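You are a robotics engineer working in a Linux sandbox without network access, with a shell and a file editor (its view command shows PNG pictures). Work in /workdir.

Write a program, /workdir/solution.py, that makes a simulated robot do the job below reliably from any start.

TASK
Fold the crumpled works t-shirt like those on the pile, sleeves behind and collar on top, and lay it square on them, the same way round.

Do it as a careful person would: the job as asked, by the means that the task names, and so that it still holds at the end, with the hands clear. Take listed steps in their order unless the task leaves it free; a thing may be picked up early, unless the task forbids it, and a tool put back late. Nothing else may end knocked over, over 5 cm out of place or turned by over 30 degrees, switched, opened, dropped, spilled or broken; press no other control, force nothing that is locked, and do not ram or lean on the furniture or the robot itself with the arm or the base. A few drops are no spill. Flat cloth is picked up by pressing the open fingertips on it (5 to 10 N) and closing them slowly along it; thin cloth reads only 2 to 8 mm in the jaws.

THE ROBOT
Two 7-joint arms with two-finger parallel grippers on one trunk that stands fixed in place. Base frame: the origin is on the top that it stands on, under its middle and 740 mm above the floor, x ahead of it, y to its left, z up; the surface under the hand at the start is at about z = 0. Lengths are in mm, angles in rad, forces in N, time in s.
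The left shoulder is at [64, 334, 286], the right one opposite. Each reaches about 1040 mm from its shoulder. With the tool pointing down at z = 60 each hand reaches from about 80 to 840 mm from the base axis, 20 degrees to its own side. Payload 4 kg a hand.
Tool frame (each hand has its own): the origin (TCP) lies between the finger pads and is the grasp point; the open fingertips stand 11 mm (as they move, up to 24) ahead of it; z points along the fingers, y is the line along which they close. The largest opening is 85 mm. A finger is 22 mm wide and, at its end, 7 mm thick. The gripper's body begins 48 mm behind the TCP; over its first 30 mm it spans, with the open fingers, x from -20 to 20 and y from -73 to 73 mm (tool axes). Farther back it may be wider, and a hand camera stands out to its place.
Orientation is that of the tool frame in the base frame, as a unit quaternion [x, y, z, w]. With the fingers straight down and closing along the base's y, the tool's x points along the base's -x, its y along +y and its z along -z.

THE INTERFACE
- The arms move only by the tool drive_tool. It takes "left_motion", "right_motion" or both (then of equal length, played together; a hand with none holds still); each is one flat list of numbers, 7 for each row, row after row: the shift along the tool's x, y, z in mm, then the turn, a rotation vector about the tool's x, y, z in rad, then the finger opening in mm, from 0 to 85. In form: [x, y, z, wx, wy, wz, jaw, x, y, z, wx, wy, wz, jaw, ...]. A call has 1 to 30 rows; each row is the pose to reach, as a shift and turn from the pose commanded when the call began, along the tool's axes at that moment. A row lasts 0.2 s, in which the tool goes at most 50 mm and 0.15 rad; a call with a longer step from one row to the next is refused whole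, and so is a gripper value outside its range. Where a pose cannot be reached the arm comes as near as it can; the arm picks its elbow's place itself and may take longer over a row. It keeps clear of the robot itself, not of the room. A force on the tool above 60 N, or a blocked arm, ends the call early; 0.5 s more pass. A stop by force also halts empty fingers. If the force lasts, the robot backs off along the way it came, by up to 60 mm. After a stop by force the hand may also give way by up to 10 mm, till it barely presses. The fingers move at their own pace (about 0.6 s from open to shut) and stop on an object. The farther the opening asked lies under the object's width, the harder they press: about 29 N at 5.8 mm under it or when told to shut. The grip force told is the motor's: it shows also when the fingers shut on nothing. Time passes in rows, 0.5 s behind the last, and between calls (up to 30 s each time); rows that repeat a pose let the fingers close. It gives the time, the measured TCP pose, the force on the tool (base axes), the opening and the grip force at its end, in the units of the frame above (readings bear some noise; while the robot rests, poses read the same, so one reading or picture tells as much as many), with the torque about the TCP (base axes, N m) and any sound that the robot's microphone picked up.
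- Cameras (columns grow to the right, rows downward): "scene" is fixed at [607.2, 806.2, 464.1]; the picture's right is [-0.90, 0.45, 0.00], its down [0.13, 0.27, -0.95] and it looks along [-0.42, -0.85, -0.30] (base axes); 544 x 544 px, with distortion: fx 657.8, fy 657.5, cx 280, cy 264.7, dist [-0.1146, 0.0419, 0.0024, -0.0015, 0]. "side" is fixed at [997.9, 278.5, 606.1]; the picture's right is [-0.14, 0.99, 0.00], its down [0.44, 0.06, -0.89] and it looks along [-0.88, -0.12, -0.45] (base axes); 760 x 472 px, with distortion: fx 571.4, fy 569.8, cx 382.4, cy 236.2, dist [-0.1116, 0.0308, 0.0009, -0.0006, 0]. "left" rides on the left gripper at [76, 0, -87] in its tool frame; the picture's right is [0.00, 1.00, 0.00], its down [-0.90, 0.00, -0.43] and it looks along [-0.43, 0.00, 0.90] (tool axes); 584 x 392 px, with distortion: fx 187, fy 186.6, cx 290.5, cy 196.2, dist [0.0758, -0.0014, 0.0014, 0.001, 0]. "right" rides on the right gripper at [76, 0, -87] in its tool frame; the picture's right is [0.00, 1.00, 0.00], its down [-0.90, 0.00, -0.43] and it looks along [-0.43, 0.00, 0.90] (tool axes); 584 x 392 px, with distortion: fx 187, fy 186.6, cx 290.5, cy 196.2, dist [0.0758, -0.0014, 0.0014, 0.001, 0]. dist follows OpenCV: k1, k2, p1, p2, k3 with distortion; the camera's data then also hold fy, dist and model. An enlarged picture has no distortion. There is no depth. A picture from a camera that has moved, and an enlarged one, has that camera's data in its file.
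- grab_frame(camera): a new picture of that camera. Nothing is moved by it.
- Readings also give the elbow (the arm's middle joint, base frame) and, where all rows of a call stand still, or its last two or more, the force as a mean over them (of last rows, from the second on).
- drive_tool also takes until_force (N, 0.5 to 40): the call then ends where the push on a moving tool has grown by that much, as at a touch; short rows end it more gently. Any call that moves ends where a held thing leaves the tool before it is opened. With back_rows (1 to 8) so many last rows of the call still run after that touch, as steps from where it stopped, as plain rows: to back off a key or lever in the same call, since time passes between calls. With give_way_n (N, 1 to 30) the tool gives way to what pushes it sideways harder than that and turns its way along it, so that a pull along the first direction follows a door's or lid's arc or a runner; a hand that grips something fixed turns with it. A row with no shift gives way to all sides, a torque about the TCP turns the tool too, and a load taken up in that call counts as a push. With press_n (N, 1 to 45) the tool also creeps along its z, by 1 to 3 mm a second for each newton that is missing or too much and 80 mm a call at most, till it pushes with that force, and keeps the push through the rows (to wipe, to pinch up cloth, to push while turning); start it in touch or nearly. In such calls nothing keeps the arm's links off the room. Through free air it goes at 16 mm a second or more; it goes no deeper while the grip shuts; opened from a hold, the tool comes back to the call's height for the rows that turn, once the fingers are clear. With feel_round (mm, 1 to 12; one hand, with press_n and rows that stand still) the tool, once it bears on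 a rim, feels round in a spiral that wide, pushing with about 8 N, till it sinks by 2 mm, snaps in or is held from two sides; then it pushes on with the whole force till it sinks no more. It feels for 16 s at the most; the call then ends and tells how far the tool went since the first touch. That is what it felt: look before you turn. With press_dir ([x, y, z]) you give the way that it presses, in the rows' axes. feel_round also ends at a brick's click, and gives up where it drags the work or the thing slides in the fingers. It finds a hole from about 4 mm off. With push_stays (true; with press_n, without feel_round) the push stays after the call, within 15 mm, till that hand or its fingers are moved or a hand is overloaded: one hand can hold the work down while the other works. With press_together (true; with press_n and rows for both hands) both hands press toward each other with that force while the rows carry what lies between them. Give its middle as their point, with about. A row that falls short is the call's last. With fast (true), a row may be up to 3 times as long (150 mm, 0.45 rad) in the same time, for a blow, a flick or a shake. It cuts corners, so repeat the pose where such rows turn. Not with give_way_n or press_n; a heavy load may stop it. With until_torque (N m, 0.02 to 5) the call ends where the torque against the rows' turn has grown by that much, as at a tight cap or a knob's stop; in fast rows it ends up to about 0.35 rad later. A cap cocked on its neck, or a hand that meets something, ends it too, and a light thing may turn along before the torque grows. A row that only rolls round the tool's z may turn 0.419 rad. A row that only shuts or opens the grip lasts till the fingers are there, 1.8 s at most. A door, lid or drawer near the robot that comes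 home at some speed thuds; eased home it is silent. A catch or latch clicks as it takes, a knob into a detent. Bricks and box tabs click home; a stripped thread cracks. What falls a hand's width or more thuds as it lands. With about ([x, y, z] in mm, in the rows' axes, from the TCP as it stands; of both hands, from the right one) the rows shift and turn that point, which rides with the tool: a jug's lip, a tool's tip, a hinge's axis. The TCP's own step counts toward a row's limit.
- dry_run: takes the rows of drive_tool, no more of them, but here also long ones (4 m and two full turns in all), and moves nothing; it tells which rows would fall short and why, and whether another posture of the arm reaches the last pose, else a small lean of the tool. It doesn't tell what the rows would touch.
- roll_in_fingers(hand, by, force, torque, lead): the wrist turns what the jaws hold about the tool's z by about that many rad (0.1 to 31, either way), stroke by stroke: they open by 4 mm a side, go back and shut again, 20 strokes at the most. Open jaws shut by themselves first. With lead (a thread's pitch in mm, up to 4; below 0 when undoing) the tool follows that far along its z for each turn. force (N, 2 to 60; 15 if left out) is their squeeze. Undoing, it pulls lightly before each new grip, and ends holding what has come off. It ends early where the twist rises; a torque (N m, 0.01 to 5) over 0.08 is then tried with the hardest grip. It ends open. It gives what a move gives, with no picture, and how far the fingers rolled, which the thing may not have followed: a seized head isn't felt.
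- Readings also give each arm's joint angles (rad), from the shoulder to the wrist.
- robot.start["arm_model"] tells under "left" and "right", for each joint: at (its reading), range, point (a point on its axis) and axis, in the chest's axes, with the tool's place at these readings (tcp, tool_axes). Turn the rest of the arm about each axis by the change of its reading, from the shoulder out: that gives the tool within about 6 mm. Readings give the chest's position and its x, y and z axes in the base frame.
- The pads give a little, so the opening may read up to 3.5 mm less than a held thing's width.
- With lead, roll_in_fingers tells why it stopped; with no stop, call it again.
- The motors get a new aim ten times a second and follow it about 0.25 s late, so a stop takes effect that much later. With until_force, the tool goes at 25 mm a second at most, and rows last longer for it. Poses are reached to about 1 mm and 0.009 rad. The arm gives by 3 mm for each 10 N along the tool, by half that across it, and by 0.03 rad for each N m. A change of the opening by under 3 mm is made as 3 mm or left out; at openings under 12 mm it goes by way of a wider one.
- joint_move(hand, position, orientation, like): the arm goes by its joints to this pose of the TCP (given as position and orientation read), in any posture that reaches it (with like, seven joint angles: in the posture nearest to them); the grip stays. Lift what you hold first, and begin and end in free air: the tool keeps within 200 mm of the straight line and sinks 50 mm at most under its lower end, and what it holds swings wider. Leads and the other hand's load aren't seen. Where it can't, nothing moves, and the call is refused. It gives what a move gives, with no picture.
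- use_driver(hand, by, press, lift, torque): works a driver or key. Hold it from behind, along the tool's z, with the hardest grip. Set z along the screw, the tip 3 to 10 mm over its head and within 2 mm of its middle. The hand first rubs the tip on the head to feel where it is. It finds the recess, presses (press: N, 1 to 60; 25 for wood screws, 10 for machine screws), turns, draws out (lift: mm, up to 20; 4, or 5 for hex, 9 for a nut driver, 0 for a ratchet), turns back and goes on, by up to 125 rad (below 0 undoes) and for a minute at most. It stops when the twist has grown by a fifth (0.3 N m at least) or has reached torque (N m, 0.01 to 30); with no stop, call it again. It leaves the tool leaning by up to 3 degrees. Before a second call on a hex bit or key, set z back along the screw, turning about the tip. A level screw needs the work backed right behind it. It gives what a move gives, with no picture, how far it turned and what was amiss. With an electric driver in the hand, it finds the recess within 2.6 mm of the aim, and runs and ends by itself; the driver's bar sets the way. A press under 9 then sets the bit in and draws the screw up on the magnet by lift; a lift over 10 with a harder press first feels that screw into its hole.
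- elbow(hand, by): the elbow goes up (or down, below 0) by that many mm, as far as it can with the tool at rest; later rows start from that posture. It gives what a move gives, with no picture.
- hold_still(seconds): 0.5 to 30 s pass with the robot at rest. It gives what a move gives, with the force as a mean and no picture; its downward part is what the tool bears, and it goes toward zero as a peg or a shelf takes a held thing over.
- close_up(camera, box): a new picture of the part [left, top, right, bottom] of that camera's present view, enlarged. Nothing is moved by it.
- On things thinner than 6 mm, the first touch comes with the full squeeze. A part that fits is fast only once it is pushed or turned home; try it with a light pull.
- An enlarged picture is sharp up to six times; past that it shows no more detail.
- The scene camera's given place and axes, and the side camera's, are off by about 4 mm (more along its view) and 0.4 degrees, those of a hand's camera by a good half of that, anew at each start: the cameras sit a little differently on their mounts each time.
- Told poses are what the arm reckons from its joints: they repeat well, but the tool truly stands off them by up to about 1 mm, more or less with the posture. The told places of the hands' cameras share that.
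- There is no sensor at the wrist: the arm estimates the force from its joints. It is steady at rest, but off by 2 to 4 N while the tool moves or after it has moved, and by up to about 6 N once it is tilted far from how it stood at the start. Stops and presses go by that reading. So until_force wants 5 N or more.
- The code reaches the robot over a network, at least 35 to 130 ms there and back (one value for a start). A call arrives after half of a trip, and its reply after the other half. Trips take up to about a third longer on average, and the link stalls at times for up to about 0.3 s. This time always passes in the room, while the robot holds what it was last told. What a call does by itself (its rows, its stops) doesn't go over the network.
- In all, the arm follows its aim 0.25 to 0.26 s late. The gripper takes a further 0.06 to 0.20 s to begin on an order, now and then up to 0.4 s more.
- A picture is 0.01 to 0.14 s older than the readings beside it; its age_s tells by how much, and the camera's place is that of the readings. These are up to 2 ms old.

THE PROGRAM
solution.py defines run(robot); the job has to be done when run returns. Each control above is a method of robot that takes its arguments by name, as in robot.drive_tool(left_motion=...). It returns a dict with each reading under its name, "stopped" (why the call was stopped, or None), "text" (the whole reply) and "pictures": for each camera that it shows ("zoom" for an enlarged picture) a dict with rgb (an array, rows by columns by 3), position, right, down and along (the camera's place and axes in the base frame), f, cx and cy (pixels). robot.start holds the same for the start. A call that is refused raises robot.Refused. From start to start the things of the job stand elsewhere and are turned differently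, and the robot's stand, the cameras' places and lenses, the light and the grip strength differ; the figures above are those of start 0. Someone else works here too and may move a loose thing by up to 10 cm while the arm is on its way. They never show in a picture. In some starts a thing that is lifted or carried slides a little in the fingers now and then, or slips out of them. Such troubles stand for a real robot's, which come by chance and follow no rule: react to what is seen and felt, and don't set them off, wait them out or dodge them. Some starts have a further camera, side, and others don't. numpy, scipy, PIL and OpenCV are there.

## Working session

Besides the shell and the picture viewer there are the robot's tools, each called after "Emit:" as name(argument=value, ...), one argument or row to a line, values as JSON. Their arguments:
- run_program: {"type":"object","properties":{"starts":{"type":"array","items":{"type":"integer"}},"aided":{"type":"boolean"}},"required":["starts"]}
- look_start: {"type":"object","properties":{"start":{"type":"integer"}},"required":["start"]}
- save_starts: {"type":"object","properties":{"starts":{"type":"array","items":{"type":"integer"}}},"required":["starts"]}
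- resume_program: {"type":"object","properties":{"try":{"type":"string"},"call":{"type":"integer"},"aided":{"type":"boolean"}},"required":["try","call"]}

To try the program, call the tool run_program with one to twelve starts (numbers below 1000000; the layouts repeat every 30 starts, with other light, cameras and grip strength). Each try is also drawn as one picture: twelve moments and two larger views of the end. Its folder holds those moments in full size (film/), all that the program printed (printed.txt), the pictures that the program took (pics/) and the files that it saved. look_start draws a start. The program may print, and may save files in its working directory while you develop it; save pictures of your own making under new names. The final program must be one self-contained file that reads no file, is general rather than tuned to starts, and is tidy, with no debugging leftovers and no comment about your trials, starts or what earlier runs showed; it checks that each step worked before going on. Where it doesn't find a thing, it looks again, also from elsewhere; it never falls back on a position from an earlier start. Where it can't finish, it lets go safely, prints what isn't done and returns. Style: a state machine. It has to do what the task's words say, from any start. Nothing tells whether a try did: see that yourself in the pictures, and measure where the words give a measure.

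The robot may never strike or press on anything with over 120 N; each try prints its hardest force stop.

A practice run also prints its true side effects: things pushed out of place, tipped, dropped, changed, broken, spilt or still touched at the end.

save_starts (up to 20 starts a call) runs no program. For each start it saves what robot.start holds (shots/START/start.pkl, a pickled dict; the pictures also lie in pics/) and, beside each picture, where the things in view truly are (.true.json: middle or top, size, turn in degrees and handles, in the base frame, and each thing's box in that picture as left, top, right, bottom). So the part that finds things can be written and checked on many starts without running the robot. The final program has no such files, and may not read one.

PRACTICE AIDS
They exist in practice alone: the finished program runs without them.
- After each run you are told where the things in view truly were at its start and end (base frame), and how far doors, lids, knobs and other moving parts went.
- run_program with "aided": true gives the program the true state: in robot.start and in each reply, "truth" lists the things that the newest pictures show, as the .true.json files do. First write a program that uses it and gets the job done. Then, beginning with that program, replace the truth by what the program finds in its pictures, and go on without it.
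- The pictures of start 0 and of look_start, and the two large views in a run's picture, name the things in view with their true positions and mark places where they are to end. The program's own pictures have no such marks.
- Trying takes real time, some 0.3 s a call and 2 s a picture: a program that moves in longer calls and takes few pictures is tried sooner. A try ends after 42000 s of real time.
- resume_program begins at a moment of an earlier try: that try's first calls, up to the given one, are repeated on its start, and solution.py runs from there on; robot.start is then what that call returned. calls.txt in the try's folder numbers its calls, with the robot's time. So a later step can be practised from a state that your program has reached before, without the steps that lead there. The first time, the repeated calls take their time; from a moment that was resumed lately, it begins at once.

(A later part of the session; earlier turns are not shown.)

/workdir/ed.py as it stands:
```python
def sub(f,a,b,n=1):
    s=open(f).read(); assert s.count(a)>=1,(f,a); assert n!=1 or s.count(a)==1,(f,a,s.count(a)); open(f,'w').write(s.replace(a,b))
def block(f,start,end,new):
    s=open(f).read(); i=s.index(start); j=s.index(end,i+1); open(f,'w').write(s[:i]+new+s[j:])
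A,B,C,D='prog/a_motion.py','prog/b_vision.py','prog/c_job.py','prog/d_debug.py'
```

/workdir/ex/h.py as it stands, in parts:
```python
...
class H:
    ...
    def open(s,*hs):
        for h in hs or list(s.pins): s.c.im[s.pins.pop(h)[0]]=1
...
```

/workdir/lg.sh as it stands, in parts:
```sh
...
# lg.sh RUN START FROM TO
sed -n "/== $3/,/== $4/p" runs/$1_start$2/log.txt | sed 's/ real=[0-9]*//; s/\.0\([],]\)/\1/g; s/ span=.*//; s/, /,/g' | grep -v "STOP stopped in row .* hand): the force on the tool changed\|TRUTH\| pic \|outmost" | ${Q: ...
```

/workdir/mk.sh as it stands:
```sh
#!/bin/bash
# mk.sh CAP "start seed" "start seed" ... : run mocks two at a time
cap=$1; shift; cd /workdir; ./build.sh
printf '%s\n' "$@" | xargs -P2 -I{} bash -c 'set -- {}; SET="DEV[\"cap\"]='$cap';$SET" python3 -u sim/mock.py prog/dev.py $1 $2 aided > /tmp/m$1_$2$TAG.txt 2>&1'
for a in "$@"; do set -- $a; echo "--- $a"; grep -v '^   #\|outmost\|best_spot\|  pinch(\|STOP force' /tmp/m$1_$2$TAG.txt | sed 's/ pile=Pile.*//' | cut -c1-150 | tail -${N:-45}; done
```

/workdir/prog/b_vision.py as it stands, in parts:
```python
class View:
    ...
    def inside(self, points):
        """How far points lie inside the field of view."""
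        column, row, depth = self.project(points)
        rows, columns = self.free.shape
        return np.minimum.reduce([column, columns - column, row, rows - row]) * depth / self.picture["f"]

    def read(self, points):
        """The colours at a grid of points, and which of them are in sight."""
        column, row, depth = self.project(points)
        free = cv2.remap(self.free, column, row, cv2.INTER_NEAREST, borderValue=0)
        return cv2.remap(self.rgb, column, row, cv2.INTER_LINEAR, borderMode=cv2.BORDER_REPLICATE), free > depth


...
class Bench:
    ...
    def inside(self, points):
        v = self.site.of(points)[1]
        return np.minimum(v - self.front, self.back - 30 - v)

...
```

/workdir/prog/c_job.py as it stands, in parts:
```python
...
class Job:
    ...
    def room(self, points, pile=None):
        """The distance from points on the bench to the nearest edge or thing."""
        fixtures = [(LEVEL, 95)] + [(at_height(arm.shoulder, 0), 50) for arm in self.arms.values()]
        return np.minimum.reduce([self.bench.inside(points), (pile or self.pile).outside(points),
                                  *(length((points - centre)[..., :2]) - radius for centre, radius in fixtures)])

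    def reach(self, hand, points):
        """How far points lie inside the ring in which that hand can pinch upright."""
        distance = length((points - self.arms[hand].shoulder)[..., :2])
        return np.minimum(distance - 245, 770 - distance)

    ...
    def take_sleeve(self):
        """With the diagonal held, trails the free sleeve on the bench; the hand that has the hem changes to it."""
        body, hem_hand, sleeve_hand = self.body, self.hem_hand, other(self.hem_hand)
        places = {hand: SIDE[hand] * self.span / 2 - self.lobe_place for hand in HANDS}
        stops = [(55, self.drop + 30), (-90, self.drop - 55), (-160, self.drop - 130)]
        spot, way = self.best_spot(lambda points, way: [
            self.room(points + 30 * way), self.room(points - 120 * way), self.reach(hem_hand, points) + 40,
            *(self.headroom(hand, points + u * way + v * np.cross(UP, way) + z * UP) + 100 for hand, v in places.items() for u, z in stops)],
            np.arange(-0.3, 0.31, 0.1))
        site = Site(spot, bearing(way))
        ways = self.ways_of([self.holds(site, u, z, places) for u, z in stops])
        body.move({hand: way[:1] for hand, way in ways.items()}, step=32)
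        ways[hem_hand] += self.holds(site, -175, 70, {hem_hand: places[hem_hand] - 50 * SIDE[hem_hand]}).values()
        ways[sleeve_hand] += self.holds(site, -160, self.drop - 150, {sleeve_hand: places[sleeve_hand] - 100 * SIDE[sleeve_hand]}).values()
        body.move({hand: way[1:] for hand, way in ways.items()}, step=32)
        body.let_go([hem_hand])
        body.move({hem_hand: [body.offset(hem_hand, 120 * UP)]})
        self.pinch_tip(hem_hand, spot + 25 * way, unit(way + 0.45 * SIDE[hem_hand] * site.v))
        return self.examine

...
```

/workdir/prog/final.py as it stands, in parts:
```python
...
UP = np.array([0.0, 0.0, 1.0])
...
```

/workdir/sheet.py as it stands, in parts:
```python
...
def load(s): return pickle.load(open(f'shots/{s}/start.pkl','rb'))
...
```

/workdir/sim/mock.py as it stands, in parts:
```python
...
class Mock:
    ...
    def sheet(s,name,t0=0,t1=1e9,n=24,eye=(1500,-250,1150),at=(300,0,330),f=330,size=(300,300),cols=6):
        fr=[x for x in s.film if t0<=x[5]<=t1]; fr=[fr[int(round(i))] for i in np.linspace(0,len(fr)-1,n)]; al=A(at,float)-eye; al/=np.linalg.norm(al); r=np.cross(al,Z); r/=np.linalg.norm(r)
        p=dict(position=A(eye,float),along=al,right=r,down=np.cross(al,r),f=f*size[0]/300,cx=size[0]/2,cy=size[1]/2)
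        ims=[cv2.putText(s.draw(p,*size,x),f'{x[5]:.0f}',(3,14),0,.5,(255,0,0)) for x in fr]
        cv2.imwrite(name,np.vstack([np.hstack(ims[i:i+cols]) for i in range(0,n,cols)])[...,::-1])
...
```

```bash
cd /workdir; python3 - <<'E'
from ed import *
sub(C,'''            self.room(points + 30 * way), self.room(points - 120 * way), self.reach(hem_hand, points) + 40,
''','''            self.room(points + 30 * way), self.room(points - 120 * way), self.reach(hem_hand, points) + 40,
            self.bench.inside(points - 160 * way + places[sleeve_hand] * np.cross(UP, way)) + 230,
''')
sub(C,"np.arange(-0.3, 0.31, 0.1))","np.arange(-0.2, 0.21, 0.1))")
E
cat sim/mock.py | sed -n 1,232p | cut -c1-220 | head -240; time N=60 ./mk.sh 230 "7 0" "1 1"
```

```text
import sys,os,time,pickle,copy,numpy as np,cv2
H=os.path.dirname(os.path.abspath(__file__)); sys.path[:0]=[H,H+'/..',H+'/../src']
from scipy.spatial.transform import Rotation as Rot
from cloth import *
from base0 import Arm
from geo import proj
A=np.array; Z=A([0,0,1.])
PILE={0:(600,426,45),1:(671,497,45),2:(565,391,45),7:(530,356,45),9:(565,320,45),10:(127,-576,-90),14:(177,-626,-90),16:(426,-459,-45),20:(-356,530,135),23:(459,285,45),26:(494,249,45),29:(123,626,90)}
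for k,l in {0:(3,17),1:(4,5,6,19,22),2:(21,),7:(8,11,12,13,15,18,24,27),14:(25,28)}.items():
    for i in l: PILE[i]=PILE[k]
def tipoff(j): return 24-13*(j/85)**2.2
def segd(a,b,c,d):
    e1,e2,q=b-a,d-c,a-c; aa,bb,cc,dd,ee=(e1*e1).sum(-1)+1e-9,(e1*e2).sum(-1),(e2*e2).sum(-1)+1e-9,(e1*q).sum(-1),(e2*q).sum(-1)
    u=np.clip((bb*ee-cc*dd)/(aa*cc-bb*bb+1e-6),0,1); w=np.clip((bb*u+ee)/cc,0,1); u=np.clip((bb*w-dd)/aa,0,1)
    return np.linalg.norm(q+u[...,None]*e1-w[...,None]*e2,axis=-1)
MAST=[(A([0,0,0.]),A([0,0,60.]),47),(A([-90,0,105.]),A([75,0,105.]),24),(A([-10,0,110.]),A([-185,0,740.]),17),(A([-185,0,740.]),A([-170,0,950.]),17)]
def tube(a,b,r,n=8):
    d=b-a+1e-3; L=np.linalg.norm(d); d/=L; u=np.cross(d,[.3,.5,.8]); u/=np.linalg.norm(u); w=np.cross(d,u); t=np.arange(n)*2*np.pi/n; ring=np.outer(np.cos(t),u)+np.outer(np.sin(t),w)
    rs=[(-.9*r,0.),(-.6*r,.75*r)]+[(x,r) for x in np.linspace(0,L,int(L/40)+2)]+[(L+.6*r,.75*r),(L+.9*r,0.)]
    V=np.vstack([a+d*x+ring*q for x,q in rs]); i=np.arange(n); j=(i+1)%n
    return V,np.vstack([np.c_[i,j,j+n]+k*n for k in range(len(rs)-1)]+[np.c_[i,j+n,i+n]+k*n for k in range(len(rs)-1)])
def crossings(c):
    from scipy.spatial import cKDTree
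    x=c.x[:,:3].astype(float); P=cKDTree(x[c.E].mean(1)).sparse_distance_matrix(cKDTree(x[c.T].mean(1)),40,output_type='ndarray'); E,T=c.E[P['i']],c.T[P['j']]
    ok=~(E[:,:,None]==T[:,None,:]).any((1,2)); E,T=E[ok],T[ok]; o=x[E[:,0]]; d=x[E[:,1]]-o; e1=x[T[:,1]]-x[T[:,0]]; e2=x[T[:,2]]-x[T[:,0]]; h=np.cross(d,e2); f=1/((e1*h).sum(1)+1e-12); w=o-x[T[:,0]]
    u=f*(w*h).sum(1); q=np.cross(w,e1); v=f*(d*q).sum(1); t=f*(e2*q).sum(1); return int(((u>0)&(v>0)&(u+v<1)&(t>0)&(t<1)).sum())
def heap(seed,kw):
    f=f'{H}/heap_{seed}_{int(sum(np.ravel(np.hstack([np.ravel(v) for v in kw.get("G",GEO).values()]))**2))}_{kw.get("sp",24)}.npy'
    if os.path.exists(f): return np.load(f)
    c=Cloth(**kw); rs=np.random.RandomState(seed); box=A([mkbox((0,0,-50),0,(3000,3000,50),.9)]); c.x[:,2]+=5
    i=c.corners[3]; c.x[:,:2]-=c.x[i,:2]; c.im[i]=0
    for k in range(1050):
        c.v[i,:3]=[0,0,400] if k<250 else [0,0,0] if k<400 else [200*np.cos(k/20+seed),200*np.sin(k/20+seed),-250] if k<740 else np.clip((A([260,0,120 if k<820 else 4])+c.x[:,:3].mean(0)*[1,1,0]-c.x[i,:3])*5,-250,250)
        if k>950: c.im[i]=1
        if 250<k<400: c.v*=np.float32(.95)
        c.advance(box,None)
        if k%100==0: print(k,crossings(c),end='; ')
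    x=c.x.copy(); x[:,:2]-=x[:,:2].mean(0); np.save(f,x); return x
class Refused(Exception): pass
class Mock:
    Refused=Refused
    def __init__(s,start,seed=0,out='/tmp/mock',aided=False,kw={}):
        import sheet; os.chdir(H+'/..'); d=sheet.load(start%30); s.out=out; os.makedirs(out,exist_ok=True); s.aided=aided; s.rs=np.random.RandomState(seed+start)
        s.arm={h:Arm(d['arm_model'][h],A(d['chest position'])) for h in('left','right')}; s.q={h:a.q0.copy() for h,a in s.arm.items()}; s.qa=copy.deepcopy(s.q)
        s.cmd={h:a.fk(a.q0)[:2] for h,a in s.arm.items()}; s.jaw={h:85. for h in s.arm}; s.jc=dict(s.jaw); s.held={h:None for h in s.arm}; s.F={h:np.zeros(3) for h in s.arm}
        x,y,a=PILE[start%30]; s.o=A([x,y,0.]); s.a=np.radians(a); s.U=A([np.cos(s.a),np.sin(s.a),0]); s.V=np.cross(Z,s.U); s.pile=s.o.copy(); s.pa=s.a+np.radians(1)
        s.c=Cloth(**kw); t=[t for t in sheet.truth(start%30) if t['name']=='works t-shirt'][0]; x=heap(seed,kw)
        x[:,:3]=Rot.from_euler('z',np.angle(complex(*(A(t['own_corners'][3])-t['centre'])[:2])/complex(*x[s.c.corners[3],:2]))).apply(x[:,:3])+[*t['centre'][:2],0]; s.c.x[:]=x
        s.t=0.; s.cams={k:{a:b for a,b in p.items() if a!='rgb'} for k,p in d['pictures'].items()}; s.rays={}; s.warn={}; s.film=[]; s.n=0; s.prev=None; s.pen={h:0. for h in s.arm}; s.calm=100; s.armed={h:True for h in s
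        s.slip=None
        s.start=s.reply(); s.start['arm_model']=d['arm_model']; s.start['pictures']={k:s.picture(k) for k in s.cams}; s.cpu=time.process_time(); os.chdir(out)
    def caps(s):
        out=list(MAST)
        for h,a in s.arm.items():
            p,R,P,_=a.fk(s.qa[h]); T=lambda *v:p+R@A(v,float); j=s.jaw[h]/2
            out+=[(P[0]*[1,1,0],P[1],46),(P[1],P[3],48),(P[3],P[5],42),(P[5],T(0,0,-95),42),(T(0,-j*.5-25,-62),T(0,j*.5+25,-62),19),(T(30,0,-105),T(76,0,-97),19),(T(-52,-30,-150),T(-52,30,-150),20),
                  (T(0,j+9,-45),T(0,j+5,tipoff(2*j)-8),8),(T(0,-j-9,-45),T(0,-j-5,tipoff(2*j)-8),8)]
        return [A(x,float) for x in zip(*out)]
    def support(s,p):
        q=p-s.pile; U=A([np.cos(s.pa),np.sin(s.pa),0])
        if abs(q@U)<139 and abs(q@np.cross(Z,U))<179: return 37.
        q=p-s.o; return 0. if -1125<q@s.U<475 and -227<q@s.V<523 else -740.
    def note(s,k,v):
        if v<0 and (k not in s.warn or v<s.warn[k]-10): s.warn[k]=v; print(f'!! t={s.t:.1f} {k} {v:.0f}')
    def tick(s):
        c=s.c; s.t+=.01; pose={}
        for h,a in s.arm.items():
            s.qa[h]=s.qa[h]+(s.q[h]-s.qa[h])*.07; p,R=pose[h]=a.fk(s.qa[h])[:2]; j0=s.jaw[h]
            s.jaw[h]=j=j0+np.clip(max(s.jc[h],3.+min(len(s.held[h][0])*.3,8) if s.held[h] else 0)-j0,-1.4,1.4)
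            if s.jc[h]<10 and j<j0 and s.held[h] is None and s.armed[h]:
                s.armed[h]=False; L=(c.x[:,:3]-p)@R; tip=tipoff(j)+7; ins=lambda L,w:(abs(L[:,0])<w)&(abs(L[:,1])<j/2+4)&(L[:,2]>-30)&(L[:,2]<tip)
                ids=set(np.nonzero(ins(L,14))[0])
                for w in([1/3]*3,[.5,.5,0],[0,.5,.5],[.5,0,.5]):
                    for t in c.T[ins(np.einsum('k,ikj->ij',A(w),L[c.T]),8)]:
                        if not ids&set(t): ids.add(t[np.argmin(abs(L[t,0])+.3*abs(L[t,1])+np.maximum(L[t,2]-tip,0))])
                ids=A([i for i in ids if c.im[i]>0],int)
                if len(ids): s.held[h]=(ids,L[ids],j); c.im[ids]=0
            if s.jc[h]>=10: s.armed[h]=True
            if s.held[h] and s.jc[h]>=10 and j>s.held[h][2]*0+14 and j>j0: c.im[s.held[h][0]]=1; s.held[h]=None
            if s.held[h]:
                ids,L,js=s.held[h]; k=max(j/js,.3); L=L*[1,k,1]; L[:,2]-=(1-k)*np.maximum(min(js/2,25)-abs(L[:,1])/k,0)*.7*(L[:,2]>8)
                w=p+L@R.T; w[:,2]=np.maximum(w[:,2],np.minimum(c.x[ids,2],s.support(p)+1.3)); c.v[ids,:3]=(w-c.x[ids,:3])*100
            tips=[p+R@A([x,y*(j/2+3),tipoff(j)]) for x in(-11,11) for y in(-1,1)]; lo=min(tips,key=lambda t:t[2]); sup=s.support(lo)
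            if sup>0 and lo[2]<28:
                U=A([np.cos(s.pa),np.sin(s.pa),0]); V=np.cross(Z,U); q=lo-s.pile; du,dv=139-abs(q@U),179-abs(q@V); s.pile-=U*np.sign(q@U)*du if du<dv else V*np.sign(q@V)*dv; sup=0
            s.pen[h]=max(0,sup+2-lo[2]); s.F[h]=s.F[h]*.8+.2*(Z*s.pen[h]*3.3+(c.force[s.held[h][0]].sum(0)*[4,4,1] if s.held[h] and hasattr(c,'force') else 0))
        a,b,r=s.caps(); vel=(a+b)*50-s.prev if s.prev is not None else 0*a; s.prev=(a+b)*50
        if round(s.t*100)%10==0:
            for k,h in((4,'left'),(13,'right')):
                i=np.arange(k+1,k+9); o=np.r_[0:4,(13 if k==4 else 4):(22 if k==4 else 13)]; D=segd(a[i,None],b[i,None],a[o],b[o])-r[i,None]-r[o]
                s.note(h+' vs robot',D.min()); s.note(h+' vs own base',(segd(a[i[2:]],b[i[2:]],a[k],b[k])-r[i[2:]]-r[k]).min())
                pts=np.vstack([a[i]+(b[i]-a[i])*t for t in np.linspace(0,1,5)]); rr=np.tile(r[i],5); v=(pts-s.o)@s.V; u=(pts-s.o)@s.U
                s.note(h+' vs panel',np.where((u>-1160)&(u<510),np.maximum(abs(v-520)-25,pts[:,2]-460)-rr,9).min())
                s.note(h+' vs table',min(p[2]-q-s.support(p) for p,q in zip(pts,rr) if q>10)); s.note(h+' tip force',12-s.pen[h])
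        near=(np.linalg.norm(vel,axis=1)>2)&((np.minimum(a,b)-r[:,None]-20<c.x[:,:3].max(0))&(np.maximum(a,b)+r[:,None]+20>c.x[:,:3].min(0))).all(1)
        moving=np.abs(c.v).max()>15 or (near.any() and (segd(c.x[::3,None,:3],c.x[::3,None,:3],a[near],b[near])-r[near]).min()<35)
        s.calm=0 if moving else s.calm+1
        if s.calm<30:
            box=A([mkbox(s.o-325*s.U+148*s.V-20*Z,s.a,(800,375,20),.4),mkbox(s.pile+10*Z,s.pa,(139,179,27),.6),mkbox(s.o-325*s.U+543*s.V+230*Z,s.a,(800,20,230),.3),mkbox((0,0,-790),0,(3000,3000,50),.5)])
            m=r>10; c.advance(box,(a[m],b[m],vel[m],r[m]))
        if s.t>=getattr(s,'f0',0)+len(s.film)*.5: s.film.append((c.x[:,:3].copy(),a,b,r,s.pile.copy(),s.t))
    def wait(s,t):
        for _ in range(int(round(t*100))): s.tick()
    def enter(s): s.wait(min(30,time.process_time()-s.cpu)+.1)
    def leave(s,d): s.cpu=time.process_time(); return d
    def truth(s):
        x=s.c.x[:,:3].astype(float); return [dict(name='works t-shirt',centre=x.mean(0).round().tolist(),own_corners=x[s.c.corners].round().tolist(),neck=x[s.c.neck].round().tolist(),top_z=x[:,2].max(),lies_open=0),
            dict(name='folded works t-shirt',centre=[*s.pile[:2].round().tolist(),29.],yaw=round(np.degrees(s.pa)))]
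    def reply(s,stopped=None,text=''):
        d={'stopped':stopped,'text':text,'time':round(s.t,1),'pictures':{},'chest position':[0,0,285.9]}
        for h,a in s.arm.items():
            p,R,P,_=a.fk(s.qa[h]); d.update({h+'_position':(p+Z*s.pen[h]).round(1).tolist(),h+'_orientation':Rot.from_matrix(R).as_quat().round(3).tolist(),h+'_ft_force':(s.F[h]+s.rs.normal(0,.7,3)).round(1).tolist(),h+'
        if s.aided: d['truth']=s.truth()
        return d
    def solve(s,h,p,R,q,up=False):
        a=s.arm[h]; q,_=a.ik(p,R,q,up=up,n=40 if up else 12); t,Rr=a.fk(q)[:2]; return q,max(np.linalg.norm(t-p),Rot.from_matrix(R@Rr.T).magnitude()*100)
    def drive_tool(s,left_motion=None,right_motion=None,until_force=None,press_n=None,fast=False,**kw):
        M={h:A(m,float).reshape(-1,7) for h,m in(('left',left_motion),('right',right_motion)) if m is not None}; k=3 if fast else 1
        if len({len(m) for m in M.values()})>1: raise Refused('unequal')
        for m in M.values():
            r=Rot.from_rotvec(np.vstack([np.zeros(3),m[:,3:6]]))
            if len(m)>30 or np.linalg.norm(np.diff(np.vstack([np.zeros(3),m[:,:3]]),axis=0),axis=1).max()>50*k or (r[:-1].inv()*r[1:]).magnitude().max()>.15*k or m[:,6].min()<0 or m[:,6].max()>85: raise Refused('step too
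        s.enter(); base=dict(s.cmd); stop=None; text=''; F0={h:s.F[h].copy() for h in M}; creep={h:0. for h in M}
        for i in range(len(next(iter(M.values())))):
            q0=dict(s.q); q1={}; dur=.2; short=False
            for h,m in M.items():
                p0,R0=base[h]; p,R=p0+R0@m[i,:3],R0@Rot.from_rotvec(m[i,3:6]).as_matrix(); dist=np.linalg.norm(p+R[:,2]*creep[h]-s.cmd[h][0])
                if press_n: creep[h]+=np.clip((press_n-s.F[h][2])/3.3,-8,4)
                p=p+R[:,2]*creep[h]; q1[h],e=s.solve(h,p,R,s.q[h])
                if e>6: short=True; text=f'{h} falls short by {e:.0f} in row {i}'; print('!! t=%.1f'%s.t,text,q1[h].round(2)); p,R=s.arm[h].fk(q1[h])[:2]
                if dist<.5 and abs(m[i,6]-s.jc[h])>3: dur=max(dur,.4+abs(m[i,6]-s.jaw[h])/140)
                s.cmd[h]=(p,R); s.jc[h]=m[i,6]; dur=max(dur,np.abs(q1[h]-q0[h]).max()/(1.2*k),dist/25 if until_force else 0)
            n=int(round(dur*100))
            for t in range(n):
                for h in M: s.q[h]=q0[h]+(q1[h]-q0[h])*(t+1)/n
                s.tick()
                if any(np.linalg.norm(s.F[h]-F0[h])>(until_force or 60) for h in M): stop='force'; break
            if stop:
                for h in M: s.q[h]=s.qa[h].copy(); s.cmd[h]=s.arm[h].fk(s.q[h])[:2]
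            if stop or short: break
        s.wait(.5); return s.leave(s.reply(stop,text))
    def joint_move(s,hand,position,orientation,like=None):
        s.enter(); R=Rot.from_quat(orientation).as_matrix(); q,e=s.solve(hand,A(position,float),R,s.q[hand] if like is None else like,True)
        if e>4: s.cpu=time.process_time(); raise Refused('no way')
        q0=s.q[hand]; n=int(max(1,np.abs(q-q0).max()/.9)*100)
        for t in range(n): s.q[hand]=q0+(q-q0)*(t+1)/n; s.tick()
        s.cmd[hand]=(A(position,float),R); s.wait(.5); return s.leave(s.reply())
    def elbow(s,hand,by):
        s.enter(); p,R=s.cmd[hand]; a=s.arm[hand]
        for k in range(8):
            q0=s.q[hand]; q1,_=a.ik(p,R,q0,up=True,n=16); q1,_=a.ik(p,R,q1,up=False,n=8)
            for t in range(20): s.q[hand]=q0+(q1-q0)*(t+1)/20; s.tick()
        s.wait(.5); return s.leave(s.reply())
    def report(s):
        out={}
        for h,x in s.held.items():
            if x is not None:
                uv=s.c.uv[x[0],:2]; g=[]
                for q in uv:
                    if all(np.linalg.norm(q-r)>90 for r in g): g.append(q)
                out[h]=[uv[np.linalg.norm(uv-r,axis=1)<=90].mean(0).round().astype(int).tolist() for r in g]
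        return out
    def mark(s,name):
        s.marks=getattr(s,'marks',[])+[(name,s.t)]
        d={k:v for k,v in s.__dict__.items() if k not in('rays','film','start','job','prepare','saved')}; j=s.job
        d['J']=dict(home=j.home and (j.home.site.origin,j.home.site.angle),pile=j.pile and (j.pile.site.origin,j.pile.site.angle),station=j.station and (j.station.site.origin,j.station.site.angle),
            holding=list(j.body.holding),jaw=dict(j.body.jaw),bench=j.bench and (j.bench.front,j.bench.back),rest={k:v for k,v in j.__dict__.items() if isinstance(v,(str,int,float,np.number))},state=name)
        c=s.cpu; t=time.process_time(); pickle.dump(d,open(f'{s.out}/s{len(s.marks):02d}_{name}.pkl','wb')); s.cpu+=time.process_time()-t
    def prepare(s,job,G):
        s.job=job
        for kv in os.environ.get('SET','').split(';'):
            if kv: exec(kv,G,dict(job=job,m=s))
        if os.environ.get('FROM'):
            d=s.saved; J=d.pop('J'); out=s.out; s.__dict__.update(d); s.out=out; s.film=[]; s.f0=s.t; s.warn={}
            for k in('home','pile','station'): setattr(job,k,G['Pile'](G['Site'](*J[k])))
            job.bench=G['Bench'].__new__(G['Bench']); job.bench.site=job.home.site; job.bench.front,job.bench.back=J['bench']; job.__dict__.update(J['rest'])
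            job.body.holding=J['holding']; job.body.jaw=J['jaw']; job.body.reading=s.reply(); job.survey=getattr(job,J['state']); s.cpu=time.process_time()
    def hold_still(s,seconds): s.enter(); s.wait(seconds); return s.leave(s.reply())
    def camera(s,k):
        p=dict(s.cams[k])
        if k in s.arm:
            t,R=s.arm[k].fk(s.qa[k])[:2]; p.update(position=t+R@[76,0,-87],right=R[:,1],down=R@[-.9023,0,-.431],along=R@[-.431,0,.9023])
        return p
    def draw(s,p,W,Hh,state=None):
        key=(W,Hh,p['f'],p['cx'],p['cy'])
        if key not in s.rays:
            uv=np.stack(np.meshgrid(np.arange(W),np.arange(Hh)),-1).reshape(-1,1,2).astype('f4'); K=A([[p['f'],0,p['cx']],[0,p.get('fy',p['f']),p['cy']],[0,0,1]])
            r=cv2.undistortPointsIter(uv,K,A(p.get('dist',np.zeros(5)),float),None,None,(3,40,1e-6)).reshape(Hh,W,2)
            if len(s.rays)>8: s.rays={}
            s.rays[key]=r
        r=s.rays[key]; D=(r[...,:1]*p['right']+r[...,1:]*p['down']+p['along']).astype('f4'); o=A(p['position']); im=np.zeros((Hh,W,3),'f4')+[200,200,195]; dep=np.full((Hh,W),1e5)
        def plane(n,d,test,col):
            t=(d-o@n)/(D@n+1e-9); P=o+D*t[...,None]-s.o; m=(t>0)&(t<dep)&test(P@s.U,P@s.V,P[...,2]); dep[m]=t[m]; im[m]=col
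        plane(Z,-740,lambda u,v,z:abs(u)<6000,(88,125,108)); plane(Z,0,lambda u,v,z:(u>-1125)&(u<475)&(v>-227)&(v<523),(165,155,128))
        plane(s.V,s.o@s.V+523,lambda u,v,z:(u>-1125)&(u<475)&(z>0)&(z<460),(155,165,160)); plane(s.V,s.o@s.V+521,lambda u,v,z:(u>-560)&(u<-90)&(z>370)&(z<440),(45,75,150))
        x,a,b,rr,pile=state[:5] if state else (s.c.x[:,:3],*s.caps(),s.pile); c=s.c; Vs=[x]; Ts=[c.T]; col=[np.tile([58,85,145],(len(c.T),1))]; n=len(x)
        for i in range(len(a)):
            V,T=tube(a[i],b[i],rr[i]*(.85 if i>3 and (i-4)%9>2 else 1)); Vs.append(V); Ts.append(T+n); n+=len(V); col.append(np.tile((50,52,68) if i<4 else (205,205,205) if (i-4)%9<3 else (40,40,40),(len(T),1)))
        U=A([np.cos(s.pa),np.sin(s.pa),0]); Vv=np.cross(Z,U); gu,gv=np.meshgrid(np.r_[-139,np.linspace(-139,139,21),139],np.r_[-1,np.linspace(-1,1,15),1]); top=np.where(abs(gu)>70,179-(abs(gu)-70)*.5,179-15*np.sqrt(np.ma
        gv=np.where(gv>0,gv*top,gv*179); gz=np.zeros(gu.shape); gz[1:-1,1:-1]=37; V=(pile+gu[...,None]*U+gv[...,None]*Vv+gz[...,None]*Z).reshape(-1,3); i=(np.arange(16)[:,None]*23+np.arange(22)).ravel()
        T=np.vstack([np.c_[i,i+1,i+24],np.c_[i,i+24,i+23]]); Vs.append(V); Ts.append(T+n); col.append(np.tile([58,85,145],(len(T),1)))
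        V=np.vstack(Vs); T=np.vstack(Ts); col=np.vstack(col); uv,ok=proj(p,V); z=(V-o)@p['along']; zb,tid,bc=render(np.c_[uv,np.where(ok&(z>12),1/np.maximum(z,1),-1)],T,W,Hh)
        m=(tid>=0)&(zb*dep>1); t=tid[m]; N=np.cross(V[T[:,1]]-V[T[:,0]],V[T[:,2]]-V[T[:,0]]); N/=np.linalg.norm(N,axis=1)[:,None]+1e-9; face=((o-V[T[:,0]])*N).sum(1)>0; N[~face]*=-1
        cc=col[t].astype(float); w=bc[m]; tc=np.minimum(t,len(c.T)-1); q=(c.uv[c.T[tc],:2]*w[...,None]).sum(1); front=(t<len(c.T))&(c.panel[tc]==0)&face[t]
        isp=t>=len(T)-len(Ts[-1]); P=(V[T[t]]*w[...,None]).sum(1)-pile; q[isp]=np.c_[P@U,P@Vv-179][isp]
        lg=(abs(np.hypot(q[:,0]+62,q[:,1]+200)-28)<6)|((abs(q[:,0]-37)<60)&(abs(q[:,1]+188)<9)&(q[:,0]%10<6)); cc[lg&(front|isp)]=(200,205,220)
        cc[(front|isp)&(abs(q[:,0]-30)<52)&(abs(q[:,1]+220)<5)]=(185,135,100)
        im[m]=cc*(.72+.38*N[t]@A([.25,.15,.95]))[:,None]
        return (cv2.GaussianBlur(im.astype('f4'),(0,0),.7)+s.rs.normal(0,2,im.shape)).clip(0,255).astype('u1')
    def picture(s,k,box=None):
        p=s.camera(k); W,Hh={'scene':(544,544),'side':(760,472)}.get(k,(584,392))
        if box is not None:
            l,t,r,b=box; g=min(W/(r-l),Hh/(b-t)); Hh-=1; p.update(f=p['f']*g,cx=W/2+(p['cx']-(l+r)/2)*g,cy=Hh/2+(p['cy']-(t+b)/2)*g)
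            for x in('fy','dist','model'): p.pop(x)
        p['rgb']=s.draw(p,W,Hh); s.n+=1; cv2.imwrite(f'{s.out}/p{s.n:03d}_{k}.png',p['rgb'][...,::-1]); return p
    def grab_frame(s,camera):
        s.enter(); d={'stopped':None,'text':'','pictures':{camera:s.picture(camera)}}
        if s.aided: d['truth']=s.truth()
        return s.leave(d)
    def close_up(s,camera,box): s.enter(); return s.leave({'stopped':None,'text':'','pictures':{'zoom':s.picture(camera,box)}})
    def sheet(s,name,t0=0,t1=1e9,n=24,eye=(1500,-250,1150),at=(300,0,330),f=330,size=(300,300),cols=6):
        fr=[x for x in s.film if t0<=x[5]<=t1]; fr=[fr[int(round(i))] for i in np.linspace(0,len(fr)-1,n)]; al=A(at,float)-eye; al/=np.linalg.norm(al); r=np.cross(al,Z); r/=np.linalg.norm(r)
        p=dict(position=A(eye,float),along=al,right=r,down=np.cross(al,r),f=f*size[0]/300,cx=size[0]/2,cy=size[1]/2)
        ims=[cv2.putText(s.draw(p,*size,x),f'{x[5]:.0f}',(3,14),0,.5,(255,0,0)) for x in fr]
        cv2.imwrite(name,np.vstack([np.hstack(ims[i:i+cols]) for i in range(0,n,cols)])[...,::-1])
if __name__=='__main__':
    import runpy,traceback,shutil
    prog=os.path.abspath(sys.argv[1]); st=int(sys.argv[2]); seed=int(sys.argv[3]); out=f'/tmp/mock/{st}_{seed}'+os.environ.get('TAG',''); saved=pickle.load(open(os.environ['FROM'],'rb')) if os.environ.get('FROM') else No
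    m=Mock(st,seed,out,aided='aided' in sys.argv); m.saved=saved; t0=time.time(); run=runpy.run_path(prog)['run']; m.cpu=time.process_time()
    try: run(m)
    except Exception: traceback.print_exc()
    m.wait(1.); print(f'end t={m.t:.0f} real={time.time()-t0:.0f}'); m.sheet(out+'/film.png'); m.rays={}; m.job=m.saved=None; pickle.dump(m.__dict__,open(out+'/m.pkl','wb'))
--- 7 0
== survey t=0.0 span=None drop=None at=None holding=[] pile=None
  HELD {}
  refit(View, True) -> Pile([529.86 355.73],46.0,290x370,38)
  refit(View, False) -> Pile([530.43 355.6 ],46.0,289x369,39)
== pick_up t=30.6 span=None drop=None at=None holding=[]
  HELD {}
  pinch_tip(right, [409.49  21.99   0.  ], [0.95 0.3  0.  ]) -> [407.67  19.79   0.  ]
== take_lowest t=44.7 span=None drop=None at=None holding=['right']
  HELD {'right': [[-333, -163]]}
  hanging_length(right) -> 756.2
  pinch_tip(left, [350. 170.   0.], [-0.17  0.99 -0.  ]) -> [298.1  148.15   0.  ]
== examine t=67.7 span=None drop=None at=None holding=['right', 'left']
  HELD {'left': [[200, -641]], 'right': [[-333, -163]]}
  stretch(810.0) -> 796.2
  ORACLE near [[408.  16. 548. 821.] [576. 802. 684.  33.]] drop [280. -13. 461. -19.] vision take_sleeve truth take_sleeve span=781 drop=445.0 at=95
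== take_sleeve t=76.1 span=781.2 drop=445.0 at=int64 holding=['right', 'left']
  HELD {'left': [[200, -641]], 'right': [[-333, -163]]}
  pinch_tip(left, [415.  90.   0.], [0.91 0.41 0.  ]) -> [365.89  95.32   0.  ]
== examine t=92.5 span=781.2 drop=445.0 at=int64 holding=['right', 'left']
  HELD {'left': [[331, -157]], 'right': [[-333, -163]]}
  stretch(810.0) -> 718.1
  ORACLE near [[782. 537.  24. 731.] [513. 760. 740.  33.]] drop [496. 512.  -4. -33.] vision spread truth spread span=703 drop=500.0 at=95
== spread t=101.3 span=703.1 drop=500.0 at=int64 holding=['right', 'left']
  HELD {'left': [[331, -157]], 'right': [[-333, -163]]}
== fold_across t=110.6 span=703.1 drop=500.0 at=int64 holding=[]
  HELD {}
  find_seams((View, View)) -> ([314.16 266.94   0.  ], [580.89 543.19   0.  ])
  stretch(455.0) -> 454.8
== fold_sides t=128.6 span=703.1 drop=500.0 at=int64 holding=[]
  HELD {}
  find_logo(Map) -> <1010>
== inspect t=154.0 span=703.1 drop=500.0 at=int64 holding=[]
  HELD {}
  find_logo(Map) -> <1290>
== return_pile t=158.1 span=703.1 drop=500.0 at=int64 holding=[]
  HELD {}
== finish t=158.1 span=703.1 drop=500.0 at=int64 holding=[]
  HELD {}
The shirt lies folded on the pile.
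bench -223.0 521.0 home Pile([530.43 355.6 ],46.0,289x369,39) station Pile([530.43 355.6 ],46.0,289x369,39)
end t=160 real=249
--- 1 1
== survey t=0.0 span=None drop=None at=None holding=[] pile=None
  HELD {}
  refit(View, True) -> Pile([671.57 496.72],46.1,289x370,38)
  refit(View, False) -> Pile([671.43 496.86],45.9,289x369,39)
== pick_up t=30.3 span=None drop=None at=None holding=[]
  HELD {}
  pinch_tip(right, [559.3  123.79   0.  ], [0.95 0.3  0.  ]) -> [565.49 114.76   0.  ]
== take_lowest t=44.6 span=None drop=None at=None holding=['right']
  HELD {'right': [[-343, -162]]}
  refit(View, False) -> Pile([537.57 357.93],45.9,288x369,39)
  push_pile(Site) -> True
  hanging_length(right) -> 740.1
  pinch_tip(left, [350. 170.   0.], [-0.17  0.99 -0.  ]) -> [263.37 162.39   0.  ]
== examine t=79.8 span=None drop=None at=None holding=['right', 'left']
  HELD {'left': [[188, -643]], 'right': [[-343, -162]]}
  stretch(810.0) -> 765.8
  ORACLE near [[376.  24. 530. 774.] [562. 777. 668.  14.]] drop [260. -18. 451. -13.] vision take_sleeve truth take_sleeve span=751 drop=440.0 at=75
== take_sleeve t=88.6 span=750.8 drop=440.0 at=int64 holding=['right', 'left']
  HELD {'left': [[188, -643]], 'right': [[-343, -162]]}
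  pinch_tip(left, [425. 100.   0.], [0.91 0.41 0.  ]) -> [378.62 133.04   0.  ]
== examine t=107.8 span=750.8 drop=440.0 at=int64 holding=['right', 'left']
  HELD {'left': [[329, -163]], 'right': [[-343, -162]]}
  stretch(810.0) -> 677.7
  ORACLE near [[778. 531.  26. 686.] [506. 732. 697.  14.]] drop [495. 508. -10. -12.] vision spread truth spread span=663 drop=490.0 at=75
== spread t=117.4 span=662.7 drop=490.0 at=int64 holding=['right', 'left']
  HELD {'left': [[329, -163]], 'right': [[-343, -162]]}
== fold_across t=127.5 span=662.7 drop=490.0 at=int64 holding=[]
  HELD {}
  find_seams((View, View)) -> ([342.58 257.21   0.  ], [609.73 533.05   0.  ])
  stretch(455.0) -> 454.8
== fold_sides t=145.5 span=662.7 drop=490.0 at=int64 holding=[]
  HELD {}
!! t=145.8 left falls short by 13 in row 1 [ 3.02 -1.14  2.66  0.48  0.44  1.57 -0.92]
  find_logo(Map) -> <1000>
!! t=156.4 left falls short by 8 in row 5 [ 3.02 -0.66  2.53  2.27  0.89  0.47 -0.48]
!! t=170.7 left falls short by 9 in row 27 [ 3.02 -0.8   2.15  2.43  1.53  1.25 -1.34]
== inspect t=173.8 span=662.7 drop=490.0 at=int64 holding=[]
  HELD {}
  find_logo(Map) -> <1285>
== return_pile t=180.0 span=662.7 drop=490.0 at=int64 holding=[]
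  HELD {}
  refit(View, False) -> Pile([652.56 460.85],45.9,288x369,39)
  refit(View, False) -> Pile([651.84 461.54],45.9,288x369,39)
  refit(View, False) -> Pile([652.56 460.85],45.9,288x369,39)
  refit(View, False) -> Pile([651.84 461.54],45.9,288x369,39)
  push_pile(Site) -> False
== finish t=209.4 span=662.7 drop=490.0 at=int64 holding=[]
  HELD {}
Not done: the pile is not back in its place
bench -223.0 521.0 home Pile([671.43 496.86],45.9,289x369,39) station Pile([536.37 357.41],45.9,289x369,39)
end t=212 real=351
real	5m54.655s
user	9m59.477s
sys	0m0.749s
```

```bash
cd /workdir; grep "^==\|| l \[" /tmp/m1_1.txt | sed 's/ span=.*//; s/ real=[0-9]*//; s/ | r .*//; s/ F\[[^]]*\]//; s/, /,/g' | cut -c1-120 | sed -n 14,75p
```

```text
   #31 drive 20  t=49.3 | l [426,464,330] w85.0 q[-0.4,0.2,0.0,1.5,-0.0,1.5,0.4]
   #32 drive 15  t=52.9 | l [798,627,1] w85.0 q[-0.4,1.4,0.2,0.4,-0.2,1.2,-0.4]
   #33 drive 10  t=55.5 | l [642,467,0] w85.0 q[-0.2,1.0,0.1,1.3,-0.2,0.9,-0.5]
   #34 drive 6  t=57.3 | l [666,491,199] w85.0 q[-0.2,0.8,0.2,0.8,-0.1,1.5,-0.5]
   #35 drive 7  t=59.4 | l [518,339,420] w85.0 q[0.1,0.4,0.2,1.0,-0.1,1.8,-0.7]
   #37 drive 6  t=61.5 | l [426,463,331] w85.0 q[-0.3,0.2,0.1,1.5,-0.0,1.5,0.4]
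   #39 drive 8  t=65.5 | l [552,630,130] w85.0 q[-0.7,1.1,-0.0,0.6,-0.3,1.8,1.3]
   #41 drive 7  t=67.7 | l [427,465,329] w85.0 q[-0.2,0.2,0.1,1.5,-0.0,1.5,0.4]
   #43 drive 9  t=73.7 | l [347,190,270] w85.0 q[0.3,0.1,-0.2,1.8,0.0,1.2,-1.7]
   #45 drive 7  t=75.8 | l [269,142,11] w45.0 q[0.6,0.5,-0.1,2.4,0.3,0.2,-2.0]
   #46 drive 6 {'press_n': 7} t=77.6 | l [268,142,-1] w45.0 q[0.7,0.6,-0.1,2.4,0.3,0.2,-2.0]
   #47 drive 3 {'press_n': 7} t=79.8 | l [268,142,2] w4.5 q[0.6,0.6,-0.1,2.4,0.3,0.2,-2.0]
== examine t=79.8
   #49 drive 20  t=84.6 | l [200,703,567] w4.5 q[-0.1,0.1,1.4,0.9,-0.2,1.8,0.6]
   #50 drive 6 {'until_force': 6} t=88.6 | l [200,783,567] w4.5 q[-0.7,0.4,1.3,0.7,-0.6,1.9,0.8]
== take_sleeve t=88.6
   #52 drive 15  t=92.3 | l [454,401,470] w4.5 q[0.7,0.4,1.5,1.1,-0.5,1.9,-0.2]
   #53 drive 18  t=96.9 | l [226,350,70] w4.5 q[0.7,0.5,1.1,2.4,-0.5,0.8,0.1]
   #54 drive 1  t=98.2 | l [225,349,70] w50.0 q[0.7,0.5,1.1,2.4,-0.5,0.8,0.1]
   #55 drive 3  t=99.5 | l [226,349,189] w50.0 q[1.4,0.1,1.7,2.2,-0.1,1.2,-0.4]
   #56 drive 8  t=101.7 | l [442,109,270] w85.0 q[1.3,0.5,1.2,1.5,-0.5,1.4,-0.5]
   #58 drive 7  t=103.9 | l [362,122,11] w45.0 q[1.2,0.8,0.9,2.1,-1.0,0.7,-0.2]
   #59 drive 6 {'press_n': 7} t=105.7 | l [362,122,-1] w45.0 q[1.2,0.8,0.9,2.1,-1.0,0.7,-0.2]
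   #60 drive 3 {'press_n': 7} t=107.8 | l [362,122,2] w3.9 q[1.2,0.8,0.9,2.1,-1.0,0.7,-0.2]
== examine t=107.8
   #62 drive 20  t=112.8 | l [200,643,567] w3.9 q[1.8,0.1,3.0,1.0,-0.1,1.8,0.5]
   #63 drive 9 {'until_force': 6} t=117.4 | l [200,739,567] w3.9 q[1.7,-0.1,3.0,0.8,-0.0,1.8,0.5]
== spread t=117.4
   #65 drive 18  t=121.7 | l [900,467,569] w3.9 q[2.8,-0.7,2.8,0.6,0.3,0.8,-0.7]
   #66 drive 19  t=126.1 | l [536,752,76] w3.9 q[2.7,-1.3,3.0,0.7,0.8,1.6,-0.5]
   #67 drive 1  t=127.5 | l [535,752,75] w50.0 q[2.7,-1.3,3.0,0.7,0.8,1.6,-0.5]
== fold_across t=127.5
   #68 drive 9  t=129.9 | l [649,459,289] w85.0 q[2.7,-0.8,2.7,0.7,0.3,1.7,-0.7]
   #71 drive 8  t=132.4 | l [610,532,11] w50.0 q[2.5,-1.0,2.7,1.3,0.4,0.9,-0.7]
   #72 drive 6 {'press_n': 7} t=134.2 | l [610,532,-2] w50.0 q[2.5,-1.0,2.7,1.3,0.4,0.9,-0.7]
   #73 drive 3 {'press_n': 7} t=136.3 | l [610,532,2] w3.9 q[2.5,-1.0,2.7,1.3,0.4,0.9,-0.7]
   #74 drive 11  t=139.2 | l [466,535,396] w3.9 q[2.3,-0.4,2.6,1.1,0.2,1.7,-0.4]
   #75 drive 2 {'until_force': 6} t=141.2 | l [490,560,397] w3.9 q[2.3,-0.5,2.6,0.9,0.2,1.8,-0.4]
   #76 drive 12  t=144.2 | l [752,308,53] w3.9 q[3.0,-1.2,2.7,0.6,0.4,1.4,-0.9]
   #77 drive 1  t=145.5 | l [752,307,52] w40.0 q[3.0,-1.2,2.7,0.6,0.4,1.4,-0.9]
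== fold_sides t=145.5
   #78 drive 16  t=146.5 | l [753,320,132] w85.0 q[3.0,-1.1,2.7,0.5,0.4,1.6,-0.9]
   #80 drive 14  t=152.1 | l [420,214,440] w85.0 q[2.7,-0.2,2.1,1.2,0.2,1.8,0.3]
   #82 drive 12  t=155.3 | l [357,195,251] w85.0 q[2.6,-0.1,2.1,1.9,0.1,1.2,0.3]
   #83 drive 6  t=157.1 | l [361,202,10] w50.0 q[3.0,-0.7,2.5,2.3,0.9,0.5,-0.5]
   #84 drive 6 {'press_n': 7} t=158.9 | l [361,203,-2] w50.0 q[3.0,-0.7,2.5,2.3,1.0,0.5,-0.6]
   #85 drive 3 {'press_n': 7} t=161.1 | l [361,202,2] w5.7 q[3.0,-0.7,2.5,2.3,1.0,0.5,-0.6]
   #86 drive 17  t=165.1 | l [432,319,582] w5.7 q[1.6,-0.1,1.2,1.0,0.3,1.9,0.6]
   #87 drive 28  t=171.4 | l [409,304,65] w5.7 q[3.0,-0.8,2.2,2.4,1.5,1.2,-1.3]
   #88 drive 1  t=172.6 | l [409,303,65] w28.0 q[3.0,-0.8,2.1,2.4,1.5,1.2,-1.3]
   #89 drive 3  t=173.8 | l [390,283,106] w28.0 q[3.0,-0.7,2.0,2.4,1.3,1.3,-1.3]
== inspect t=173.8
   #90 drive 17  t=177.8 | l [510,339,440] w85.0 q[2.5,-0.5,1.9,1.0,0.5,1.9,-1.1]
   #91 elbow 0 {'hand': 'left','by': 43.885851184932335} t=180.0 | l [514,337,440] w85.0 q[2.5,-0.6,1.6,1.0,0.7,2.0,-1.3
== return_pile t=180.0
   #96 drive 4  t=191.0 | l [601,468,420] w85.0 q[2.5,-0.8,1.8,0.6,1.0,2.0,-0.9]
   #101 drive 1  t=197.1 | l [613,459,420] w85.0 q[2.5,-0.8,1.8,0.6,1.0,2.0,-0.9]
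   #106 drive 1  t=203.2 | l [613,459,420] w85.0 q[2.5,-0.8,1.8,0.6,1.0,2.0,-0.9]
   #111 drive 1  t=209.4 | l [613,459,420] w85.0 q[2.5,-0.8,1.8,0.6,1.0,2.0,-0.9]
== finish t=209.4
   #113 drive 3  t=210.9 | l [613,459,420] w85.0 q[2.5,-0.8,1.8,0.6,1.0,2.0,-0.9]
```

```bash
cd /workdir; python3 - <<'E'
import re,glob,numpy as np,sheet
d=sheet.load(0); print(d['arm_model']['left']['range'])
for s in (7,8,9,12,13,15,18,0,1,23,2):
    Q={'l':[],'r':[]}
    for l in open(f'runs/011_start{s}/log.txt'):
        for m in re.finditer(r'\| (\w) \[.*?q\[(.*?)\]',l): Q[m.group(1)].append([float(x) for x in m.group(2).split(',')])
    print(s,*[f"{h} q1 {np.array(q)[8:,0].min()}..{np.array(q)[8:,0].max()} q2min {np.array(q)[8:,1].min()} q3 {np.array(q)[8:,2].min()}..{np.array(q)[8:,2].max()}" for h,q in Q.items()], 'elbow calls',open(f'runs/011_start{s}/log.txt').read().count(' elbow '))
E
```

```text
[[-3.05433, 3.05433], [-2.19911, 2.19911], [-3.05433, 3.05433], [0.03491, 2.53073], [-3.05433, 3.05433], [-2.04204, 2.04204], [-3.05433, 3.05433]]
7 l q1 -0.4..0.7 q2min -0.1 q3 -0.4..0.5 r q1 -0.1..1.3 q2min -0.1 q3 -0.6..0.5 elbow calls 0
8 l q1 -1.2..0.7 q2min -0.2 q3 -1.2..0.2 r q1 -1.0..1.1 q2min -0.0 q3 -1.0..0.3 elbow calls 4
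9 l q1 -0.4..1.1 q2min -0.1 q3 -0.2..0.8 r q1 -0.2..1.2 q2min -0.0 q3 -0.6..0.4 elbow calls 0
12 l q1 -0.4..0.8 q2min -0.1 q3 -0.4..0.6 r q1 -0.1..1.3 q2min -0.1 q3 -0.5..0.4 elbow calls 0
13 l q1 -2.5..0.5 q2min -0.8 q3 -2.3..0.3 r q1 -2.1..1.1 q2min -0.5 q3 -2.3..0.6 elbow calls 10
15 l q1 -1.2..0.5 q2min -0.2 q3 -1.5..0.2 r q1 0.2..1.1 q2min -0.2 q3 -0.4..0.5 elbow calls 4
18 l q1 -1.1..0.5 q2min -0.1 q3 -1.1..0.1 r q1 -0.2..1.1 q2min -0.1 q3 -0.3..0.5 elbow calls 4
0 l q1 -0.4..1.3 q2min -0.1 q3 -0.5..1.3 r q1 -0.6..1.3 q2min -0.0 q3 -0.6..0.3 elbow calls 2
1 l q1 -1.1..0.6 q2min -0.1 q3 -1.0..0.9 r q1 -0.1..1.1 q2min -0.1 q3 -0.8..0.2 elbow calls 2
23 l q1 -1.0..1.1 q2min -0.1 q3 -0.9..0.3 r q1 -0.2..1.4 q2min 0.2 q3 -0.4..0.6 elbow calls 0
2 l q1 -1.1..0.6 q2min 0.0 q3 -1.2..0.1 r q1 -0.1..2.8 q2min -0.2 q3 -0.2..2.3 elbow calls 2
```

Emit:
save_starts(
  starts=[30,31,32,33,34,35,36,37,38,39,40,41,42,43,44,45,46,47,48,49],
)

```text
shots/30: start.pkl, pics/000_scene.true.json, pics/000_right.true.json, pics/000_left.true.json, pics/000_side.true.json
shots/31: start.pkl, pics/000_scene.true.json, pics/000_right.true.json, pics/000_left.true.json, pics/000_side.true.json
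shots/32: start.pkl, pics/000_scene.true.json, pics/000_right.true.json, pics/000_left.true.json, pics/000_side.true.json
shots/33: start.pkl, pics/000_scene.true.json, pics/000_right.true.json, pics/000_left.true.json, pics/000_side.true.json
shots/34: start.pkl, pics/000_scene.true.json, pics/000_right.true.json, pics/000_left.true.json, pics/000_side.true.json
shots/35: start.pkl, pics/000_scene.true.json, pics/000_right.true.json, pics/000_left.true.json, pics/000_side.true.json
shots/36: start.pkl, pics/000_scene.true.json, pics/000_right.true.json, pics/000_left.true.json, pics/000_side.true.json
shots/37: start.pkl, pics/000_scene.true.json, pics/000_right.true.json, pics/000_left.true.json, pics/000_side.true.json
shots/38: start.pkl, pics/000_scene.true.json, pics/000_right.true.json, pics/000_left.true.json, pics/000_side.true.json
shots/39: start.pkl, pics/000_scene.true.json, pics/000_right.true.json, pics/000_left.true.json, pics/000_side.true.json
shots/40: start.pkl, pics/000_scene.true.json, pics/000_right.true.json, pics/000_left.true.json, pics/000_side.true.json
shots/41: start.pkl, pics/000_scene.true.json, pics/000_right.true.json, pics/000_left.true.json, pics/000_side.true.json
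shots/42: start.pkl, pics/000_scene.true.json, pics/000_right.true.json, pics/000_left.true.json, pics/000_side.true.json
shots/43: start.pkl, pics/000_scene.true.json, pics/000_right.true.json, pics/000_left.true.json, pics/000_side.true.json
shots/44: start.pkl, pics/000_scene.true.json, pics/000_right.true.json, pics/000_left.true.json, pics/000_side.true.json
shots/45: start.pkl, pics/000_scene.true.json, pics/000_right.true.json, pics/000_left.true.json, pics/000_side.true.json
shots/46: start.pkl, pics/000_scene.true.json, pics/000_right.true.json, pics/000_left.true.json, pics/000_side.true.json
shots/47: start.pkl, pics/000_scene.true.json, pics/000_right.true.json, pics/000_left.true.json, pics/000_side.true.json
shots/48: start.pkl, pics/000_scene.true.json, pics/000_right.true.json, pics/000_left.true.json, pics/000_side.true.json
shots/49: start.pkl, pics/000_scene.true.json, pics/000_right.true.json, pics/000_left.true.json, pics/000_side.true.json
```

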